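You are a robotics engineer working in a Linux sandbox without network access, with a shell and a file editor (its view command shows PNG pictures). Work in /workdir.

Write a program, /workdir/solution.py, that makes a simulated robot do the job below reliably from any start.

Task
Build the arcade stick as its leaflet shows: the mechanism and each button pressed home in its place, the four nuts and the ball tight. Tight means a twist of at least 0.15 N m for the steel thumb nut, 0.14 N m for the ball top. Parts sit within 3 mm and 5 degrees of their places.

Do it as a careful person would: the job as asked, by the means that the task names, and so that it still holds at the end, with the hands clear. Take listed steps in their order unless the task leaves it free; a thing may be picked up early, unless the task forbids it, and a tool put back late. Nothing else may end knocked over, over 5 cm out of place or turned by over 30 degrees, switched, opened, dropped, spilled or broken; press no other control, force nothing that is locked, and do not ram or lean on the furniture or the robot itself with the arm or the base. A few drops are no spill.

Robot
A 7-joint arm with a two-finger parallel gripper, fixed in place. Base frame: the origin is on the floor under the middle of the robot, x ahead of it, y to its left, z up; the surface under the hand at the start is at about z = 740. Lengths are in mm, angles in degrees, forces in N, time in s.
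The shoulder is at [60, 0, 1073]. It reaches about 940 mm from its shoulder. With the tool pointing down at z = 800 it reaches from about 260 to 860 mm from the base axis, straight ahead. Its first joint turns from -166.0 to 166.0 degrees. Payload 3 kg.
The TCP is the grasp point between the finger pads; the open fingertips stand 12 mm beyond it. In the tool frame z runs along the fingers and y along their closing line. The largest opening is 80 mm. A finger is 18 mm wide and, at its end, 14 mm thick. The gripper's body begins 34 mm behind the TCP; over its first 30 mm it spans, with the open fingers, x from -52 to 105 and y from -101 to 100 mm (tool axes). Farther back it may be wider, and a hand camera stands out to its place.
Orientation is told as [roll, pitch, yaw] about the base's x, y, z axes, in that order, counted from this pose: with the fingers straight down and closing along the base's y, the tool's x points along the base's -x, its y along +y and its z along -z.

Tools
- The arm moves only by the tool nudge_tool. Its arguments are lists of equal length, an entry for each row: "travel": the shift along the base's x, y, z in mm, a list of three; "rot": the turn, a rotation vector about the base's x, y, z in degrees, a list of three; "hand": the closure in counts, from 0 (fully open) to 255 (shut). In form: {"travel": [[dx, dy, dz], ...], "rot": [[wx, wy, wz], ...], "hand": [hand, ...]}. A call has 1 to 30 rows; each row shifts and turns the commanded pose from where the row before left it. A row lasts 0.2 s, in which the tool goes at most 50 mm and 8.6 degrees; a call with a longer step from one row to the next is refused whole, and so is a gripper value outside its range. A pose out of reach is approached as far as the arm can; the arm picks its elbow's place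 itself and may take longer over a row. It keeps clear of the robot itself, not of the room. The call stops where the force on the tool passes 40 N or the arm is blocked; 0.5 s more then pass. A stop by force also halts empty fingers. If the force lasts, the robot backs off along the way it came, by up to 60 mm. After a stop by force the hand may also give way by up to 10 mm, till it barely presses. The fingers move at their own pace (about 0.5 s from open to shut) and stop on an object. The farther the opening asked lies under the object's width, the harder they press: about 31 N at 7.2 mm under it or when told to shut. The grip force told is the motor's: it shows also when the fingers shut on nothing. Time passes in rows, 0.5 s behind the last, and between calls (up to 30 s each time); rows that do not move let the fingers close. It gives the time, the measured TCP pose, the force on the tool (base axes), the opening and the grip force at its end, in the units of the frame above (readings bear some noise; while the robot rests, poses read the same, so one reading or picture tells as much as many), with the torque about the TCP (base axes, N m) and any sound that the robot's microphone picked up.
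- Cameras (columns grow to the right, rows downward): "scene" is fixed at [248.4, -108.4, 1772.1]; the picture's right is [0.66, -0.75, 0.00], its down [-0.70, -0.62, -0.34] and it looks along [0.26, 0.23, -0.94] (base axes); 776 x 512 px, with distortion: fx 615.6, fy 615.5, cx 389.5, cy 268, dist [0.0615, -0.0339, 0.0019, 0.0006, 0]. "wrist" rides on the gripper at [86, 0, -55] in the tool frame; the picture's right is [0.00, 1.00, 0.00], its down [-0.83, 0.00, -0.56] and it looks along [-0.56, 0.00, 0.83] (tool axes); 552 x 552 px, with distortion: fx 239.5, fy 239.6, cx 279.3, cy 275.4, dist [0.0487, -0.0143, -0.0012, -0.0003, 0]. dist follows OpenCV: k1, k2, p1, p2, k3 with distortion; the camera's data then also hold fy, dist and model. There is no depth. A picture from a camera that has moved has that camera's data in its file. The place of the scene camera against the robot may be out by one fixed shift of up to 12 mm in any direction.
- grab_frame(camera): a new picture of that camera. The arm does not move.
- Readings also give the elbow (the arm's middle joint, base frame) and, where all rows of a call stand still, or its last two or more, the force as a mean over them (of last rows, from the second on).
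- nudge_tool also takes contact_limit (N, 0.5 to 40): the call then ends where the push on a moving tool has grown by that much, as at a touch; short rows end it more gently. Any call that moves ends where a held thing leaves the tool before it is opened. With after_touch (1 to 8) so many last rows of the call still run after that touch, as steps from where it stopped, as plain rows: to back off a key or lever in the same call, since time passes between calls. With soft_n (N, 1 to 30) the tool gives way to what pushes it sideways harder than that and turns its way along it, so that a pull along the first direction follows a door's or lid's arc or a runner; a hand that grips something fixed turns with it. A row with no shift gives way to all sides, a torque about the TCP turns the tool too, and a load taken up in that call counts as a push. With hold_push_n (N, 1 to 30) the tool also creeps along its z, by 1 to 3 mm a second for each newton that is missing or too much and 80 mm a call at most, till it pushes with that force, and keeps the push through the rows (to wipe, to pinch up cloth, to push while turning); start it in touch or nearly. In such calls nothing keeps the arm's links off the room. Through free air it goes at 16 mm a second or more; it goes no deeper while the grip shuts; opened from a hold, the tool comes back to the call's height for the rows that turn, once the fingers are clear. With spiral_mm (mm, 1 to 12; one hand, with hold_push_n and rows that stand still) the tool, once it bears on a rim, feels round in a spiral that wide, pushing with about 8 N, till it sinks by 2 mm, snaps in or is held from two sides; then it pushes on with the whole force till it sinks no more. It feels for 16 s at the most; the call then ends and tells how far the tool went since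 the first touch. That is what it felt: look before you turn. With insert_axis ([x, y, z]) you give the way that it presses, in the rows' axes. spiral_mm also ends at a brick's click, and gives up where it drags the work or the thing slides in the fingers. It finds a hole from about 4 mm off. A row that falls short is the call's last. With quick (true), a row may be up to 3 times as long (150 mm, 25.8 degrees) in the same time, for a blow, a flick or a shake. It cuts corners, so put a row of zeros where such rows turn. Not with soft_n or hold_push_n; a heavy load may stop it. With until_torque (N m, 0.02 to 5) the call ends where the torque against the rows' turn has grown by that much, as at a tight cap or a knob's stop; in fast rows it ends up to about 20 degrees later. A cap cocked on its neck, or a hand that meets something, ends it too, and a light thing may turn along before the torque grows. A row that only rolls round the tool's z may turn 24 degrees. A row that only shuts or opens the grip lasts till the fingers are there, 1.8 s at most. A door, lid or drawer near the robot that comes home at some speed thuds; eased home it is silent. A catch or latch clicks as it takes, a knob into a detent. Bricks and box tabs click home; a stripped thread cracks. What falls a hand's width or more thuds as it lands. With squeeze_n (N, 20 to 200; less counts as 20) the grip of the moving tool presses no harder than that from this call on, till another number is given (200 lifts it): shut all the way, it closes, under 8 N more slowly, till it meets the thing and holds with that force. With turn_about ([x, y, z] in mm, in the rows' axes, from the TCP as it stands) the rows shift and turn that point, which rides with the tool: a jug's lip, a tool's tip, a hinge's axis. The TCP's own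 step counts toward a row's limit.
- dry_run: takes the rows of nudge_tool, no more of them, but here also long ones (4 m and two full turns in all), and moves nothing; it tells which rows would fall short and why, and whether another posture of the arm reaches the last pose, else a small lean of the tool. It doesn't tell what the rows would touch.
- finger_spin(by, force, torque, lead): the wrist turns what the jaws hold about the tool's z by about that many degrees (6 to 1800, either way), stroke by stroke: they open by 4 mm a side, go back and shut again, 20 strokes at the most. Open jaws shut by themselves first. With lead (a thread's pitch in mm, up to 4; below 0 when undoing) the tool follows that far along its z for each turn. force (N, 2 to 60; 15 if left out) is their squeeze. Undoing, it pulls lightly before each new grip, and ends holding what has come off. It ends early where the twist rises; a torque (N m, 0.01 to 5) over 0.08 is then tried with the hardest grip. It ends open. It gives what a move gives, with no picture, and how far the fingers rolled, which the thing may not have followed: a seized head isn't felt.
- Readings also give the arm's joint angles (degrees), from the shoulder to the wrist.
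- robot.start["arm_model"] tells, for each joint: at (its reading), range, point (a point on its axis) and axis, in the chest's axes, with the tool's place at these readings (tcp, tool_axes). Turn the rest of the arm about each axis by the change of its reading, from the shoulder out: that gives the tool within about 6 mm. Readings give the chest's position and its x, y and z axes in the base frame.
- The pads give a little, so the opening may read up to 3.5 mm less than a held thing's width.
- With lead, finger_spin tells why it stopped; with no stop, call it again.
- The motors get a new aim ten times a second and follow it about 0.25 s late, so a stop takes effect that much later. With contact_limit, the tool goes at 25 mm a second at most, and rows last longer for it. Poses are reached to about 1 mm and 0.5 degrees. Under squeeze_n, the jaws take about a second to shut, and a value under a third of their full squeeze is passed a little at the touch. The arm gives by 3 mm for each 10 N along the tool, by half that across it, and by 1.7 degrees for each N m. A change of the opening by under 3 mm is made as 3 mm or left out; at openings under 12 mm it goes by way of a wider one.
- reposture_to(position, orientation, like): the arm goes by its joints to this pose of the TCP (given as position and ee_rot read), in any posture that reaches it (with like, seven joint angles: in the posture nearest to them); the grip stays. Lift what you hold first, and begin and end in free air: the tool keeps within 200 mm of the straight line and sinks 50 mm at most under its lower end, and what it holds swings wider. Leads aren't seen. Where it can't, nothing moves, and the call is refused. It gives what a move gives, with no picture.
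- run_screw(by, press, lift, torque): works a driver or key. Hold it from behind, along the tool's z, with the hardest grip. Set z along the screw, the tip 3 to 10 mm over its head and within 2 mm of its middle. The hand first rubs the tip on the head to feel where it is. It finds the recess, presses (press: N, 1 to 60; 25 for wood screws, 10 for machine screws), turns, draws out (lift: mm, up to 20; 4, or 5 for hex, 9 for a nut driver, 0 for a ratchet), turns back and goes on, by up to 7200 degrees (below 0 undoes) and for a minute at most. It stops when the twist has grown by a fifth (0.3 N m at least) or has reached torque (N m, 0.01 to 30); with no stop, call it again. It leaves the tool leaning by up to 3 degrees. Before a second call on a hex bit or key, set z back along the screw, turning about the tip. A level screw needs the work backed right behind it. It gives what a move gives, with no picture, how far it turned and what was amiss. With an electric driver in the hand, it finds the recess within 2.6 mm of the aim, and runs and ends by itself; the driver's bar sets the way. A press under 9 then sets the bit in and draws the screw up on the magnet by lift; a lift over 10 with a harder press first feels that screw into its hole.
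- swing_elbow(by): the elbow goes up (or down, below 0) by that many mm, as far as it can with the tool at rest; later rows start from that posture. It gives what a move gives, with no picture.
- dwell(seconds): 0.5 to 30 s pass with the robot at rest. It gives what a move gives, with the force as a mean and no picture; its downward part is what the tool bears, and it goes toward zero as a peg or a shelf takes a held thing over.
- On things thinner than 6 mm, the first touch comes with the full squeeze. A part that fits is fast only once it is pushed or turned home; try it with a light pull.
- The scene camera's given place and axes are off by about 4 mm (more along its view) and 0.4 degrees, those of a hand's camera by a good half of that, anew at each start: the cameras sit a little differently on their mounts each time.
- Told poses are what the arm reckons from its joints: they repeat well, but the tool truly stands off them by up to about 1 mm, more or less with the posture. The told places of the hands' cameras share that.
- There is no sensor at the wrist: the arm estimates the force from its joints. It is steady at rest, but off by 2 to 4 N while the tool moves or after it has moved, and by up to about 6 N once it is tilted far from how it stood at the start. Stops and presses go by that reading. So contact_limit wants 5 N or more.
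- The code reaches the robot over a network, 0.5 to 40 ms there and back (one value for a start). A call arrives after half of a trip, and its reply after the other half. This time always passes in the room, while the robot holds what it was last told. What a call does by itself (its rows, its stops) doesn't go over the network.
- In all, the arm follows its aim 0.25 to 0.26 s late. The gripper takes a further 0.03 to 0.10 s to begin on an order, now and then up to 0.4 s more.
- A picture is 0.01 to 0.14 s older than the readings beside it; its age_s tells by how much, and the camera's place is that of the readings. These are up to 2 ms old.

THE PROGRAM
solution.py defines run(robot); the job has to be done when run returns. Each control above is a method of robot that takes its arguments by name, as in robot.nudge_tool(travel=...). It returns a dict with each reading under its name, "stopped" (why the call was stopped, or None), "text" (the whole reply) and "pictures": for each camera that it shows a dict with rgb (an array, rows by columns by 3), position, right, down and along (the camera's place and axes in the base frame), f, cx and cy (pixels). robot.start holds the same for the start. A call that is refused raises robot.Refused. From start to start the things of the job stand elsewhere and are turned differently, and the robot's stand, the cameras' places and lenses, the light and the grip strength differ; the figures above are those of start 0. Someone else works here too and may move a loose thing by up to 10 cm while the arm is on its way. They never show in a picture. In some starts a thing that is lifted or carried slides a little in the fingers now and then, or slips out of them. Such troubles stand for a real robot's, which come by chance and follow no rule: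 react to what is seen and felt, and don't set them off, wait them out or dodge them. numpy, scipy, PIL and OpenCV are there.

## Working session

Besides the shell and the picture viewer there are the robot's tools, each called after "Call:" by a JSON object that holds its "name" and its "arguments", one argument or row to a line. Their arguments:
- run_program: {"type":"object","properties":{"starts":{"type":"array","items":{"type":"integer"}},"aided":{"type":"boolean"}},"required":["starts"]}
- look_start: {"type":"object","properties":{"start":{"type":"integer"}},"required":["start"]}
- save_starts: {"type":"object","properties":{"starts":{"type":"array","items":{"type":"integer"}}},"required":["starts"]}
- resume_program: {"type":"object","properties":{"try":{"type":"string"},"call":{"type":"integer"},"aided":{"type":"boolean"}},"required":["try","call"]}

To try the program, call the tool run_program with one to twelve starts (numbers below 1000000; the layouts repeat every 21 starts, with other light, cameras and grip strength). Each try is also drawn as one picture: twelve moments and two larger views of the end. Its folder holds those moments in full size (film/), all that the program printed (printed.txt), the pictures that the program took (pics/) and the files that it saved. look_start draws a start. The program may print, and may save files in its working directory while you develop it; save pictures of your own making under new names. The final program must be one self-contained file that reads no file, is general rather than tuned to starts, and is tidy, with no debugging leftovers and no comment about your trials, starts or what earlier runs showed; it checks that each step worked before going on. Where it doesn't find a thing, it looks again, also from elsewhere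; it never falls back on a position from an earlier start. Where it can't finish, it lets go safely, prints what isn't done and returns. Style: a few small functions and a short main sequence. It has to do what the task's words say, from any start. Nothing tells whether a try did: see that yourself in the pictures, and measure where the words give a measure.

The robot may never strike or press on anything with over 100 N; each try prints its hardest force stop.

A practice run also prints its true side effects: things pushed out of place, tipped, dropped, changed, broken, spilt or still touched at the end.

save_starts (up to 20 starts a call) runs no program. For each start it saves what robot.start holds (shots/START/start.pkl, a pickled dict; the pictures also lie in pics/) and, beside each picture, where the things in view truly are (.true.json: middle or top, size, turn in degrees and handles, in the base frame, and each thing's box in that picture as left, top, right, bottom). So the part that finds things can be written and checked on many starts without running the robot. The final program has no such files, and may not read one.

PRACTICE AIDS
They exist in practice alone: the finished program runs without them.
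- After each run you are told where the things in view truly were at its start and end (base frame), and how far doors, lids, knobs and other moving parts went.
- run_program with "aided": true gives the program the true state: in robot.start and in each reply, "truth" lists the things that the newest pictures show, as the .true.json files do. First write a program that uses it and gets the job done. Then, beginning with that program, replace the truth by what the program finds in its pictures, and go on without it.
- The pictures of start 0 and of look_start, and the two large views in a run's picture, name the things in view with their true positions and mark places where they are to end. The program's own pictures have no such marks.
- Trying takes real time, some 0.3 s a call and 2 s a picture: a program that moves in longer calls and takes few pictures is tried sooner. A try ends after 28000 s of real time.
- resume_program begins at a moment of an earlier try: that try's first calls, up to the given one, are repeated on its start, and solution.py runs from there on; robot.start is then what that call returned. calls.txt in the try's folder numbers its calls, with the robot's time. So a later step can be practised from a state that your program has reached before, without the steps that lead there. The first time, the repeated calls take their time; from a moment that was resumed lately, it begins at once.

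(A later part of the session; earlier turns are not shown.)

```bash
cd /workdir; cat dev/src/70_handling.py
```

```text
# square: the fingers close squarely on the part, and roll it by the skew as they do; straight: it can go to its seat so.
Grip = namedtuple("Grip", "pose opening square straight skew cost", defaults=[False, False, 0.0, 0.0])
LEANS = (0, 12, -12, 24, -24, 36, -32)


def stands(thing):
    """Whether the thing is near enough to upright to be taken along its axis."""
    return thing.place.tilt < (25 if thing.part.waist else 50)


def grip_point(thing):
    return thing.place.at(thing.part.grip if stands(thing) else [0, 0, thing.part.waist or 0])


def square_grips(thing, spare):
    part, place = thing
    axis, upright, yaws = place.axes[:, 2], stands(thing), [(yaw, 0) for yaw in range(0, 360, 15)]
    pitches = LEANS if upright and part.height > 5 else range(-32, 61, 4) if part.waist else (0,)
    if upright or place.tilt > 155:
        turns = [Rotation.align_vectors(axis * np.sign(axis[2]), UP)[0].as_matrix()]
        yaws = np.add(part.yaws, [(Place([0, 0, 0], turns[0].T) @ place).yaw, 0]) if part.yaws else yaws
    else:
        turns, yaws = [turn(roll * axis) for roll in (0, -8, 8, -16, 16)], [(bearing(axis), 0), (bearing(axis) + 180, 0)]
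    for axes, (yaw, lift), pitch in product(turns, yaws, pitches):
        pose = tool_pose(Place(grip_point(thing), axes) @ tool_place(pose_at(lift * UP, yaw, pitch)))
        for skew in (0, pose[3]) if place.tilt > 4 and len(turns) == 1 else (0,):
            yield Grip(pose - [0, 0, 0, skew, 0, 0], part.width + spare, True, upright and not pitch, skew, 0.2 * abs(skew) + 2 * lift)


def rough_grips(thing):
    """Grips from any side and off the middle, good enough to move a part out into the open."""
    part, place = thing
    crown = np.r_[place.at(part.middle)[:2], place.at(part.body)[:, 2].max() - 7]
    points = [grip_point(thing), place.at([0, 0, 18]) + 10 * UP if part is MECHANISM else crown] * bool(part.waist)
    for point, yaw, pitch, (aside, roll) in product(points, range(0, 360, 15), LEANS, ((0, 0), (6, 0), (-6, 0), (0, 12), (0, -12))):
        tool = tool_place(pose_at(point, yaw, pitch, roll)) @ Place([aside, 0, 0])
        x, y, _ = (tool.inverse() @ place).at(part.body).T
        low, high = np.percentile(y[np.abs(x) < 12], [0, 100])
        if high - low < 62:
            yield Grip(tool_pose(tool @ Place([0, (low + high) / 2, 0])), high - low + 7, cost=abs(aside + roll))


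def with_room(bench, thing, grips):
    """Those of the grips that leave the fingers and the hand room, each raised clear of the ground."""
    part, others = thing.part, bench.obstacles(thing)
    blocks, top = bench.floors() + others + part.blocks(thing.place), thing.place.at(part.body)[:, 2].max()
    for grip in grips:
        fingers = tool_place(grip.pose).at(np.vstack([finger_points(grip.opening), finger_points(min(grip.opening, part.width))]))
        rise = max(0.0, (bench.ground(fingers, 2.5) - fingers[:, 2]).max() + min(2.0, part.height - 2))
        pose = raised(grip.pose, rise)
        if rise < 10.5 and pose[2] < top + 10.5:
            room = min(gaps(fingers + rise * UP, others).min(), gaps(tool_place(pose).at(HAND), blocks).min() - 2.5)
            if room > 1.5:
                yield grip._replace(pose=pose, cost=grip.cost + 0.5 * rise - 0.5 * min(room, 12))


def landings(held):
    """The ways to set the held part down on level ground at the origin: cost, the part's tilt, the tool's pose.
    Upright is best; an upturned part gets there by way of its side."""
    part, place = held
    lean = np.degrees(np.arctan2(-place.axes[0, 2], -place.axes[2, 2]))
    options, fingers = [], finger_points(part.width + 8)
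    if abs(place.axes[1, 2]) > 0.15 or part.waist is None:
        return []
    for tilt, cost in ((0, 0), (part.leeway, 15), (part.lying, 60), (part.lying + 12, 70), (part.lying + 24, 80), (180, 130)):
        for pitch in {wrap(tilt - lean), wrap(-tilt - lean)}:
            tool = tool_place(pose_at([0, 0, 0], 0, pitch))
            if part.yaws and 0 < tilt < 180:
                axes = (tool @ place).axes
                tool = Place([0, 0, 0], turn(((bearing(axes[2]) + 45) % 90 - 45) * axes[:, 2])) @ tool
            height = -(tool @ place).at(part.body)[:, 2].min()
            hand = min(tool.at(fingers)[:, 2].min() - 1, tool.at(HAND)[:, 2].min() - 5) + height
            if -45 < pitch < 88 and hand > -12:
                options.append((cost + 5 * max(0, -hand) - 0.3 * min(hand, 10), tilt,
                                raised(tool_pose(tool), height + max(0, -hand))))
    return sorted(options, key=lambda option: option[0])


def choose_grip(bench, thing):
    """The best grip on the thing, or None. Where it is tight, the fingers open less, or take it anyhow."""
    options, best = [], None
    for tier, grips in enumerate((square_grips(thing, thing.part.spare), square_grips(thing, 6), rough_grips(thing))):
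        for grip in with_room(bench, thing, grips):
            held = Thing(thing.part, tool_place(grip.pose).inverse() @ thing.place)
            cost = -100 if grip.straight else min([option[0] for option in landings(held)], default=150)
            cost += np.abs([*grip.pose[3:5], wrap(grip.pose[5] - bench.arm.easy_yaw(grip.pose))]) @ [0.3, 0.03, 0.01]
            options.append(grip._replace(cost=grip.cost + cost + 20 * tier + 35 * bench.mishaps_near(grip.pose)))
        best = next((grip for grip in sorted(options, key=lambda grip: grip.cost)
                     if bench.reaches(grip.pose) and bench.reaches(raised(grip.pose, 70))), None)
        if best and not bench.mishaps_near(best.pose):
            break
    return best


def next_thing(bench, part):
    """The loose part of this kind that is easiest to take; if none can be taken, a part that is in its way."""
    def distance(thing, point):
        return np.linalg.norm(grip_point(thing) - point)

    things = [thing for thing in bench.loose if thing.part is part]
    costs = [grip.cost + 0.05 * distance(thing, bench.arm.pose[:3]) if (grip := choose_grip(bench, thing)) else np.inf
             for thing in things]
    if min(costs) == np.inf:
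        pairs = [(distance(other, grip_point(thing)), other) for thing in things for other in bench.loose
                 if other.part.waist and other is not thing]
        for gap, other in sorted(pairs, key=lambda pair: pair[0]):
            if gap < 110 and choose_grip(bench, other):
                return other
    return things[np.argmin(costs)]


def poise(bench, pose, opening):
    """Opens the fingers and brings them over the pose."""
    bench.arm.open(opening, squeeze_n=200)
    above = bench.free_above(pose, 10)
    bench.travel(above)
    bench.arm.settle(bench.arm.unwound(above), 0.6)


def close_in(bench, pose):
    """Lowers the open fingers round a part."""
    arm = bench.arm
    pose = np.r_[pose[:5], arm.pose[5] + wrap(pose[5] - arm.pose[5])]
    if arm.move(pose, step=3.5, contact_limit=8):
        arm.settle(pose)
    if not arm.is_at(pose):
        bench.shunned.append(pose)
        raise Failed("the fingers did not get round the part")


def take(bench, thing, grip):
    """Grips the thing, if it is still there, and lifts it a little."""
    arm, part = bench.arm, thing.part
    poise(bench, grip.pose, grip.opening)
    views = showing(bench, [bench.look()], thing.place.at(part.middle) - 0.25 * part.height * UP)
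    match = fit(part.shape, views, thing.place, (2, 2, 0, 0, 0, 2))[1]
    log('   poised', round(match, 2), len(views))
    if views and match < 0.3:
        bench.shunned.append(grip.pose)
        raise Failed(f"the {part.name} is no longer there")
    close_in(bench, grip.pose)
    to_tool, width = tool_place(arm.pose + [0, 0, 0, grip.skew, 0, 0]).inverse(), arm.shut(part.squeeze)
    if not (-5 < width - part.width < 2 if grip.square else width > 0.45 * part.width):
        bench.shunned.append(grip.pose)
        raise Failed(f"the fingers missed the {part.name}")
    bench.held = Thing(part, Place([0, -to_tool.at(grip_point(thing))[1] * grip.square, 0]) @ to_tool @ thing.place)
    bench.loose, bench.taken_at = [other for other in bench.loose if other is not thing], arm.pose
    if not arm.shift(16 * UP, step=4.0, contact_limit=15):
        bench.shunned.append(grip.pose)
        bench.loose.append(release(bench) if still_held(bench) else thing)
        raise Failed(f"the {part.name} did not come up")


def still_held(bench):
    arm, held = bench.arm, bench.held
    return held is not None and arm.width > 0.45 * held.part.width and "left the tool" not in (arm.reply["stopped"] or "")


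def check_held(bench):
    if not still_held(bench):
        raise Failed(f"the {bench.held.part.name} has slipped out")


def has_slid(bench):
    """Looks whether the part has slid or swung in the fingers, and notes where it sits now if so."""
    check_held(bench)
    (part, place), views = bench.held, [bench.look(tool_place(bench.arm.pose))]
    unmoved = fit(part.shape, views, place, (0.5, 0.3, 0.5, 0.3, 1, 1), (1.2, 1.0))[1]
    swing = 120 if part is MECHANISM else 18
    swung = [Place([0, 0, 0], turn([0, angle, 0])) @ place for angle in range(-swing, swing + 1, 6)]
    fits = [fit(part.shape, views, guess, (1.5, 0.5, 1.5, 1, 3, 2), (2.0, 1.2, 1.0))
            for guess in [place, *search(part.shape, views, swung, 12, 1.5, 3, along=(0, 2))]]
    fits = [(seen, match, np.linalg.norm(seen.at(part.body) - place.at(part.body), axis=1).mean()) for seen, match, _ in fits]
    seen, match, way = max(fits, key=lambda result: result[1] - 0.008 * min(result[2], 12))
    slid = way > 2.5 and match > max(unmoved + 0.15, part.sure)
    note_held(bench, f'held {unmoved:.2f} {"SLID" * int(slid)}', match, place, seen)
    if slid:
        bench.held = Thing(part, seen)
    return slid


def pose_for(held, seat, near):
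    """The tool's pose, next to the one given, that has the held part at the seat."""
    if not held.part.yaws:
        axes = tool_axes(near) @ held.place.axes
        seat = Place(seat.point, Rotation.align_vectors(seat.axes[:, 2], axes[:, 2])[0].as_matrix() @ axes)
    pose = tool_pose(seat @ held.place.inverse())
    return np.r_[pose[:5], near[5] + wrap(pose[5] - near[5])]


def lower(bench, pose, beyond, touch=6):
    """Goes down till the load touches, but no farther than so much beyond the pose; gives the height over the pose."""
    arm = bench.arm
    arm.shift((pose[2] - beyond - arm.pose[2]) * UP, step=1.5, contact_limit=touch)
    check_held(bench)
    return arm.pose[2] - pose[2]


def release(bench):
    """Opens the fingers and lifts them clear; gives the thing as it was left."""
    arm, (part, place) = bench.arm, bench.held
    thing, bench.held = Thing(part, tool_place(arm.pose) @ place), None
    arm.open(arm.width + 10, squeeze_n=200)
    arm.shift((thing.place.at(part.body)[:, 2].max() + 22 - arm.pose[2]) * UP, step=6.0)
    return thing


def next_grip(part, place):
    """The grip for which a part that is set down must leave room."""
    point = grip_point(Thing(part, place))
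    if 25 <= place.tilt <= 155:
        return pose_at(point, bearing(place.axes[:, 2]) + 180, -24)
    return pose_at(point, place.yaw if part.yaws else 90)


def free_spot(bench, landing):
    """The landing pose, shifted and turned to where the mat has room for the held part."""
    part, blocks = bench.held.part, bench.obstacles()
    spots = np.array([(x, y, MAT) for x in range(-380, 400, 20) for y in range(-170, -110, 10)], float)
    spare = np.minimum(beside(spots, blocks).min(0) - part.radius, -beside(spots, GROUND[1:2])[0] - 0.6 * part.radius + 12)
    cost = 0.02 * np.linalg.norm(spots - bench.arm.pose[:3], axis=1) - np.minimum(spare, 35)
    for spot in spots[np.argsort(cost)][np.sort(cost) < 0][:60]:
        options = []
        for yaw in range(0, 360, 15):
            pose = landing + [*spot, 0, 0, yaw]
            pose[:2] += spot[:2] - (tool_place(pose) @ bench.held.place).at(part.middle)[:2]
            poses = [pose, next_grip(part, tool_place(pose) @ bench.held.place)]
            room = min(bench.clearance(p, part.width + part.spare, blocks, load) for p, load in zip(poses, (bench.held, None)))
            if room > 10 and not bench.mishaps_near(pose) and all(bench.reaches(p) for p in (*poses, raised(pose, 80))):
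                options.append((min(room, 25) + min(bench.arm.reach(bench.arm.unwound(pose))[0], 25), pose))
        if options:
            return max(options, key=lambda option: option[0])[1]
    return None


def resting_pose(bench):
    """The pose that has the held part on the mat, as nearly upright as the grip allows; else, back where it lay."""
    part, place = bench.held
    as_it_lay = bench.taken_at * [0, 0, 0, 1, 1, 0]
    as_it_lay[2] = -(tool_place(as_it_lay) @ place).at(part.body)[:, 2].min()
    for landing in [option[2] for option in landings(bench.held)] + [as_it_lay] * (part is not PANEL):
        pose = free_spot(bench, landing)
        if pose is not None:
            return pose
    return bench.taken_at


def set_down(bench):
    arm = bench.arm
    for _ in range(3):
        pose = resting_pose(bench)
        log('   set down', round((tool_place(pose) @ bench.held.place).tilt), pose)
        bench.travel(bench.free_above(pose, 15))
        if not has_slid(bench):
            break
    pose = np.r_[arm.pose[:2], pose[2], arm.pose[3:]]
    height = lower(bench, pose, min(15, bench.clearance(pose, arm.width, bench.floors()) - 1))
    log('   touch', round(height, 1))
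    if height > 12:
        bench.shunned.append(pose)
        raise Failed("something lies where the part was to be set down")
    bench.loose.append(release(bench))


def find(bench, part):
    """The next thing to take on the way to having this part, measured from close by."""
    for doubt in range(4):
        if any(thing.part is part for thing in bench.loose):
            thing = examine(bench, next_thing(bench, part), doubt)
            if thing:
                return thing
        if doubt < 3:
            take_stock(bench, closely=doubt > 0)
    raise Failed(f"no {part.name} was found")


def fetch(bench, part):
    """Ends with the part in the hand, upright and taken straight from above."""
    for _ in range(8):
        thing = find(bench, part)
        grip = choose_grip(bench, thing)
        log('  take', thing.part.name, show(thing.place), grip and (grip.pose, round(grip.opening), round(grip.cost)))
        if grip:
            take(bench, thing, grip)
            if grip.straight and thing.part is part:
                return
            set_down(bench)
        elif next_thing(bench, part) is thing:
            break
    raise Failed(f"there is no way to take the {part.name} upright")
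```

```bash
cd /workdir; cat dev/src/80_job.py dev/src/99_dev.py dev/t.py dev/drop.py dev/rec.py
```

```text
def over_seat(bench, step):
    """Brings the held part over its seat, true to how it sits in the fingers; gives the tool's pose at the seat."""
    held, arm, blocks, options = bench.held, bench.arm, bench.obstacles(), []
    for angle in range(0, 360, 180 if held.part.yaws else 15) if held.part is not PANEL else [0]:
        seat = step.seat @ Place([0, 0, 0], turn(angle * UP))
        pose = arm.unwound(tool_pose(seat @ held.place.inverse()))
        room = min(15, gaps(tool_place(pose).at(HAND), blocks).min())
        if bench.reaches(pose):
            options.append((0.05 * abs(pose[5] - arm.easy_yaw(pose)) + 12 * bench.mishaps_near(pose) - room, seat, pose))
    if not options:
        raise OutOfReach(f"the seat of the {held.part.name} is out of reach")
    _, seat, pose = min(options, key=lambda option: option[0])
    above = raised(pose_for(held, seat, pose), step.lead)
    if held.part is NUT and above[1] > 0 > arm.pose[1]:     # it would fall through the open holes, so it goes round them
        bench.travel(np.r_[above[0], -110, above[2:]])
    bench.travel(above)
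    if has_slid(bench) and held.part.waist:
        raise Failed(f"the {held.part.name} has slid in the fingers")
    pose = pose_for(bench.held, seat, arm.pose)
    arm.settle(raised(pose, step.lead), 0.3)
    return pose


def push(arm, force, **options):
    arm.rows(np.zeros((8, 3)), np.zeros((8, 3)), hold_push_n=force, **options)
    log('   push', arm.pose[:3], arm.reply['contact_force'], extra(arm))


def put_in(bench, step):
    """Lowers the held part into its seat, feeling round for the way in if it lands on something, and lets go."""
    arm, pose = bench.arm, over_seat(bench, step)
    # The ball must be well on its thread, and to back off from there would draw the mechanism out of its clips.
    touch, margin = (30, 1.7) if step.part is BALL else (6, 0)
    for spiral, short in ((2, step.short - margin), (4, step.short), (None, step.short)):
        height = lower(bench, pose, 3.5 - step.short, touch)
        log('   lowered', round(height, 1), arm.pose[:2] - pose[:2], arm.reply['contact_force'], arm.reply['stopped'] is not None)
        if height < short:
            bench.placed = [Thing(step.part, Place(height * UP) @ step.seat)]
            release(bench)
            return
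        if spiral:
            push(arm, 9, spiral_mm=spiral)
    bench.shunned.append(pose)
    raise Failed(f"the {step.part.name} did not go into its seat")


def press_home(bench, step):
    """Presses on the part's top with the shut fingers, till it is heard and felt to be home."""
    arm, home = bench.arm, step.seat.at([0, 0, step.part.height + 12])
    arm.shut()
    yaw = arm.pose[5] if np.linalg.norm((arm.pose[:3] - home)[:2]) < 10 else arm.easy_yaw(home)
    bench.travel(bench.free_above(pose_at(home, yaw), 5))
    arm.clip = None
    arm.shift((home[2] - 3 - arm.pose[2]) * UP, step=2.0, contact_limit=6)
    for force in (22, 30):
        if arm.clip != "snap":
            push(arm, force, soft_n=2)
    height = arm.pose[2] - home[2]
    arm.shift(24 * UP, step=6.0)
    if abs(height) > (2.5 if arm.clip == "snap" else 0.9):
        raise Failed(f"the {step.part.name} did not go home")


def get_round(bench, step, rise):
    """Brings the open fingers round the part at its seat; gives the point at which they hold it once it is home."""
    arm, part = bench.arm, step.part
    point = np.r_[bench.placed[0].place.point[:2], step.seat.at(part.grip)[2]]
    yaw = arm.pose[5] if np.linalg.norm((arm.pose[:3] - point)[:2]) < 10 else arm.easy_yaw(point)
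    poise(bench, pose_at(point + rise * UP, yaw), part.width + part.spare)
    close_in(bench, pose_at(point + rise * UP, yaw))
    return point


def wring(arm, part, point, squeeze, push_down):
    """Turns the part on till the pads slip on it; gives the twist that it bore. A push adds to the pads' hold."""
    middle = arm.easy_yaw(point)
    arm.settle(pose_at(point + push_down / 2 * UP, np.clip(arm.pose[5], middle - 120, middle + 140)))
    if not -5 < arm.shut(squeeze) - part.width < 2:
        raise Failed(f"the {part.name} is not on its thread")
    arm.shift(-push_down * UP, step=2.0)
    arm.rows(np.zeros((24, 3)), [-UP] * 24)
    borne = arm.reply["moment"][2]
    arm.shift(push_down * UP)
    arm.open(part.width + part.spare, squeeze_n=200)
    log('   wring', borne, arm.reply["moment"][2], '=', round(borne - arm.reply["moment"][2], 2), arm.pose[:3])
    return borne - arm.reply["moment"][2]


def screw_tight(bench, step, squeeze=200, push_down=7, strokes=4, twist=0.065):
    """Runs the part down its thread till the twist rises, and then wrings it with all that the grip will carry.
    The readings of the twist are rough, so their mean has to tell that the part holds; more clearly, if no rise was felt."""
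    arm, part, point = bench.arm, step.part, get_round(bench, step, 3)
    for spell in range(6):
        arm.settle(pose_at(point + 3 * UP, arm.pose[5]))
        risen = arm.note(bench.robot.finger_spin(by=1800, force=15, torque=0.15, lead=1.0))["stopped"]
        log('   spin', arm.pose[:3], extra(arm), arm.reply['finger_force'])
        arm.open(part.width + part.spare, squeeze_n=200)
        if (risen or spell) and np.mean([wring(arm, part, point, squeeze, push_down) for _ in range(strokes)]) > twist * (1 if risen else 1.8):
            arm.shift((part.height - part.grip[2] + 22) * UP, step=6.0)
            return
    raise Failed(f"the {part.name} did not get tight")


def unscrew(bench, step):
    """Undoes the part and lifts it off its thread."""
    arm, part, point = bench.arm, step.part, get_round(bench, step, 1)
    for stroke in range(6):
        arm.open(part.width + part.spare)
        arm.move(pose_at(point + (1 + 0.72 * stroke) * UP, arm.easy_yaw(point) - 130))
        arm.shut()
        arm.rows([0.06 * UP] * 12, [22 * UP] * 12)
    bench.held, bench.placed = Thing(part, tool_place(pose_at(part.grip, 0)).inverse()), []
    if not arm.shift(16 * UP, step=2.0, contact_limit=6):
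        bench.placed = [release(bench)]


def fasten_ball(bench, step):
    """Screws the ball tight. If that levers the mechanism out of its clips, the ball has to come off again."""
    if bench.arm.clip != "pop":
        screw_tight(bench, step, squeeze=20, push_down=0, strokes=1, twist=0.19)
    if bench.arm.clip == "pop":
        unscrew(bench, step)
        raise Failed("the mechanism came out of its clips")


# lead: the height over its seat from which a part is lowered; short: how far over it the fingers may let go;
# mark: the shape and place of something on the case, by which to take aim first.
Step = namedtuple("Step", "part seat lead short fasten mark", defaults=[None, None])
MECHANISM_SEAT, PANEL_SEAT = Place([*STICK, FLOOR - 0.8], turn(90 * UP)), Place([0, 0, RIM])
STEPS = [Step(MECHANISM, MECHANISM_SEAT, 24, 3.2, press_home),
         Step(BOARD, Place([48, 0, 24.5]), 20, 2.2),
         Step(PANEL, PANEL_SEAT, 50, 2.2),
         *[Step(NUT, Place([x, y, TOP]), 18, 7.5, screw_tight, (STUD, Place([x, y, TOP]))) for x, y in STUDS],
         *[Step(BUTTONS[colour], Place([x, y, TOP - 25]), 36, 15.5, press_home, None if i % 3 else (ARTWORK, PANEL_SEAT))
           for i, (colour, x, y) in enumerate(BUTTON_HOLES)],
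         Step(SLEEVE, Place([*STICK, 55]), 58, 2.2, None, (ARTWORK, PANEL_SEAT)),
         Step(WASHER, Place([*STICK, TOP]), 46, 7.5),
         Step(BALL, Place([*STICK, 96.5]), 18, 6.5, fasten_ball, (SHAFT, Place([*STICK, TOP + 2])))]


def at_seat(bench, step, skew=0):
    """The part as it shows at its seat, or None."""
    part, seat = step.part, step.seat
    shape = part.shape if PANEL in bench.wanted else part.shape.above(TOP - seat.point[2])
    views = bench.look_round(seat.at(part.middle), 70 + part.radius / 2 + part.height / 2, skew=skew)
    fits = [fit(shape, views, Place(rise * UP) @ seat, (2, 2, 3, 3, 3, 3)) for rise in np.arange(0, step.short + 6, 4)]
    place, match, _ = max(fits, key=lambda result: result[1] - 0.005 * (result[0].point - seat.point)[2])
    log('  at seat', round(match, 2), place.point - seat.point, round(place.tilt, 1), round(wrap(place.yaw - seat.yaw), 1))
    return Thing(part, place) if match > (0.75 if part is NUT else 0.55) else None     # a bare stud is much like a nut


def sits(thing, step, rise=3.0):
    """Whether the thing stands straight in its seat, or no more than so far over it. The case may have crept a little."""
    if thing is None:
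        return False
    offset = thing.place.at(step.part.middle) - step.seat.at(step.part.middle)
    return np.linalg.norm(offset[:2]) < 7 and offset[2] < rise and thing.place.tilt < 5


def note_astray(bench, part, points):
    bench.astray += [(part, np.r_[point[:2], bench.ground(point)[0] + part.middle[2] + 8]) for point in points]


def free_hand(bench):
    """Backs off, and sets down what the hand still holds."""
    arm = bench.arm
    if not still_held(bench):
        if bench.held:
            way = stations(bench.taken_at[:3], arm.pose[:3], 50)
            note_astray(bench, bench.held.part, [(Place(point - arm.pose[:3]) @ tool_place(arm.pose) @ bench.held.place).point
                                                 for point in way[-4:]])
        bench.held = None
        arm.open(arm.width + 6, squeeze_n=200)
    if not arm.shift(25 * UP, step=4.0, contact_limit=15) and bench.held:
        bench.placed = [release(bench)]
    if bench.held:
        set_down(bench)


def recover(bench, step):
    """After a mishap: frees the hand, and finds out where the part has got to."""
    free_hand(bench)
    if bench.placed:
        thing = at_seat(bench, step, skew=45)
        bench.placed = [thing] if sits(thing, step, step.short + 3 if step.fasten else 3) else []
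        bench.loose += [thing] if thing and not bench.placed else []
        note_astray(bench, step.part, [] if bench.placed else [step.seat.point])
    if not bench.placed and len(bench.loose) < len(bench.wanted):
        take_stock(bench)


def build_in(bench, step):
    """Fetches a part, puts it in and fastens it; tries again till it is felt and seen to be home."""
    for attempt in range(7):
        try:
            if attempt:
                recover(bench, step)
            if not bench.placed:
                if bench.arm.clip == "pop" and MECHANISM not in bench.wanted:
                    press_home(bench, STEPS[0])
                if step.mark:
                    follow_case(bench, *step.mark)
                fetch(bench, step.part)
                put_in(bench, step)
            if step.fasten:
                step.fasten(bench, step)
            if sits(at_seat(bench, step), step):
                bench.built, bench.placed, bench.astray = bench.built + [Thing(step.part, step.seat)], [], []
                return bench.wanted.remove(step.part)
            log('  NOT HOME')
        except (Failed, bench.robot.Refused) as trouble:
            log('  TROUBLE', trouble, bench.arm.pose, extra(bench.arm), bench.arm.width)
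            print(f"Trouble with the {step.part.name}: {trouble}.")
    raise Failed(f"the {step.part.name} could not be built in")


def run(robot):
    bench = Bench(robot)
    try:
        glimpse_kit(bench)
        measure_kit(bench)
        take_stock(bench)
        for step in STEPS:
            build_in(bench, step)
    except (Failed, robot.Refused) as trouble:
        print(f"Stopped: {trouble}. Not done: {', '.join(part.name for part in bench.wanted)}.")
    else:
        print("The arcade stick is built.")
    with suppress(Failed, robot.Refused):
        free_hand(bench)


FOUND = []
np.set_printoptions(precision=1, suppress=True, linewidth=170)
def show(p): return f'{p.point} T{p.tilt:.1f} az{bearing(p.axes[:,2]):.0f} yaw{p.yaw:.1f}'
def extra(a):
    return ' | '.join(l[:70] for l in a.reply['text'].split('\n') if l.split(':')[0] not in ('t','position','ee_rot','contact_force','moment','width','finger_force','joint angles','elbow','chest position','chest axes','stops so far') and not l.startswith('joints allow') and 'mean' not in l)
def log(*a):
    with open('log.txt', 'a') as f: print(*a, file=f)
def note_held(bench, what, match, old, new):
    part, truth = bench.held.part, ''
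    if getattr(bench.robot, 'truth', None):
        want = (bench.arm.table @ tool_place(bench.arm.pose) @ bench.held.place).at([0, 0, part.height / 2])
        t = min(bench.robot.truth, key=lambda t: np.linalg.norm(t['centre'] - want))
        if np.linalg.norm(t['centre'] - want) < 25:
            truth = f"true {(t['centre'] - want) @ bench.arm.frame @ tool_axes(bench.arm.pose)} T{t['tilt']}/{(tool_place(bench.arm.pose) @ bench.held.place).tilt:.0f}"
    log('   ' + what, round(match, 2), new.at(part.middle) - old.at(part.middle), np.degrees(Rotation.from_matrix(new.axes @ old.axes.T).as_rotvec()), 'w', bench.arm.width, truth)
def run(robot):
    import time, traceback
    robot = Recorder(robot); bench = robot.bench = Bench(robot); t0 = time.time(); k = -1
    try:
        robot.tag = 'kit'; glimpse_kit(bench); measure_kit(bench)
        log('kit', bench.arm.origin, round(bench.arm.angle, 2), np.round(bench.mount, 2).tolist())
        robot.tag = 'survey'; take_stock(bench)
        for k, step in enumerate(STEPS[:LAST]):
            log('step', k, step.part.name, 'call', robot.n, 't', bench.arm.reply['t'], 'wall', time.strftime('%H:%M:%S'), 'cpu', round(time.process_time())); robot.tag = f'{k}'
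            build_in(bench, step)
        log('DONE', robot.n, bench.arm.reply['t'], bench.arm.clip)
    except Exception as e:
        log('FAILED', traceback.format_exc(), bench.arm.pose, extra(bench.arm)); print('FAILED', k, e)
    with suppress(Failed, robot.Refused): free_hand(bench)
LAST = 18


class Dropper(Recorder):
    """dev only: lets the held part go at some row of the first carry after a lift"""
    def __init__(self, robot):
        super().__init__(robot); self.quota, self.chance, self.seen = 0, 1.0, None
        self.rng = np.random.default_rng(int(abs(sum(robot.start['position'])) * 10) + SEED)
    def nudge_tool(self, **k):
        call, b = Recorder.__getattr__(self, 'nudge_tool'), self.bench
        if b.held and self.quota and len(k) == 3 and len(k['travel']) >= 4 and self.seen is not b.taken_at:
            self.seen = b.taken_at
            if self.rng.random() < self.chance:
                self.quota -= 1; n = len(k['travel']); row = int(self.rng.integers(1, min(n, 9)))
                hand = int(255 * (1 - min(80, b.arm.width + 25) / 80)); m = min(n, row + 3)
                call(travel=k['travel'][:m], rot=k['rot'][:m], hand=[255] * row + [hand] * (m - row))
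                r = dict(call(travel=[[0, 0, 0]], rot=[[0, 0, 0]], hand=[255])); r['stopped'] = 'the held thing left the tool (forced)'
                log('   FORCED DROP row', row, 'of', n); return r
        return call(**k)
def upturn(bench):
    thing = next_thing(bench, NUT)
    for _ in range(3):
        real = examine(bench, thing, 0)
        if not real or real.place.tilt > 150: break
        lie = Thing(NUT, real.place @ Place(11 * UP, turn([180, 0, 0]))); bench.loose = [lie if t is real else t for t in bench.loose]
        grip = choose_grip(bench, lie); log('  lie take', show(lie.place), grip and grip.pose)
        if not grip: break
        take(bench, lie, grip); set_down(bench)
        thing = bench.loose[-1] = Thing(NUT, bench.loose[-1].place @ Place(11 * UP, turn([180, 0, 0])))
    mine = min((t for t in bench.loose if t.part is NUT), key=lambda t: np.linalg.norm(t.place.point - thing.place.point))
    other = Part('thumb nut', 'steel', NUT.shape, NUT.grip, 20)
    bench.loose = [Thing(other, t.place) if t.part is NUT and t is not mine else t for t in bench.loose]
def run(robot):
    import time, traceback
    robot = Dropper(robot); bench = robot.bench = Bench(robot); k = -1
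    try:
        robot.tag = 'kit'; glimpse_kit(bench); measure_kit(bench)
        log('kit', bench.arm.origin, round(bench.arm.angle, 2), np.round(bench.mount, 2).tolist())
        robot.tag = 'survey'; take_stock(bench)
        for k, robot.quota, robot.chance in PLAN:
            step = STEPS[k]
            if k == 3 and int(abs(sum(robot.start['position'])) * 10) % 2:
                robot.quota = 0; robot.tag = 'flip'; log('step flip')
                with suppress(Failed): upturn(bench)
            log('step', k, step.part.name, 'call', robot.n, 't', bench.arm.reply['t'], 'wall', time.strftime('%H:%M:%S'), 'cpu', round(time.process_time())); robot.tag = f'{k}'
            try: build_in(bench, step)
            except Failed as e:
                log('FAILED step', k, e); print('FAILED', k, e)
                if k < 3: break
                with suppress(Failed): free_hand(bench)
                bench.placed, bench.astray = [], []
        log('DONE', robot.n, bench.arm.reply['t'], bench.arm.clip)
    except Exception as e:
        log('FAILED', traceback.format_exc(), bench.arm.pose, extra(bench.arm)); print('FAILED', k, e)
def print(*a, file=None, _p=print):
    if file or str(a[0]).startswith('FAILED'): _p(*a, file=file)
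SEED = 1
PLAN = [(0, 1, 0.6), (1, 1, 1), (2, 1, 1), (3, 1, 1), (15, 1, 1), (16, 1, 1), (17, 1, 1)]


import pickle
class Recorder:
    """dev only: keeps every wrist picture with the state in which it was taken"""
    def __init__(self, robot):
        self._robot, self.start, self.Refused, self.tag, self.n, self.bench, self.truth = robot, robot.start, robot.Refused, '', 0, None, None
    def __getattr__(self, name):
        call = getattr(self._robot, name)
        def run(**k):
            r = call(**k); self.n += 1
            if r.get('truth'): self.truth = r['truth']
            if self.bench and 'position' in r:
                a = self.bench.arm; opts = {n: v for n, v in k.items() if n not in ('travel', 'rot', 'hand', 'like', 'position', 'orientation')}
                with open('calls.log', 'a') as f: print(self.n, r['t'], name[:5], len(k.get('travel', [])), opts or '', (np.array(r['position']) - a.origin) @ a.frame, r['ee_rot'], 'w', r['width'], 'F', np.array(r['contact_force']) @ a.frame, 'M', r['moment'], (r['stopped'] or '')[:90], file=f)
            if 'heard:' in r.get('text', ''): log('   ~', name, re.findall(r'heard:.*', r['text']))
            if name == 'grab_frame' and k['camera'] == 'wrist' and self.bench:
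                a = self.bench.arm; pic = dict(r['pictures']['wrist'])
                pic['rgb'] = cv2.imencode('.png', pic['rgb'])[1]
                pic.update(tag=self.tag, call=self.n, pose=a.pose, width=a.width, origin=a.origin, angle=a.angle, truth=r.get('truth'), mount=self.bench.mount)
                B = self.bench; pic['held'] = B.held and (B.held.part.name, B.held.place.point, B.held.place.axes); pic['loose'] = [(t.part.name, t.place.point, t.place.axes) for t in B.loose]
                with open('shots.pkl', 'ab') as f: pickle.dump(pic, f)
            return r
        return run
```

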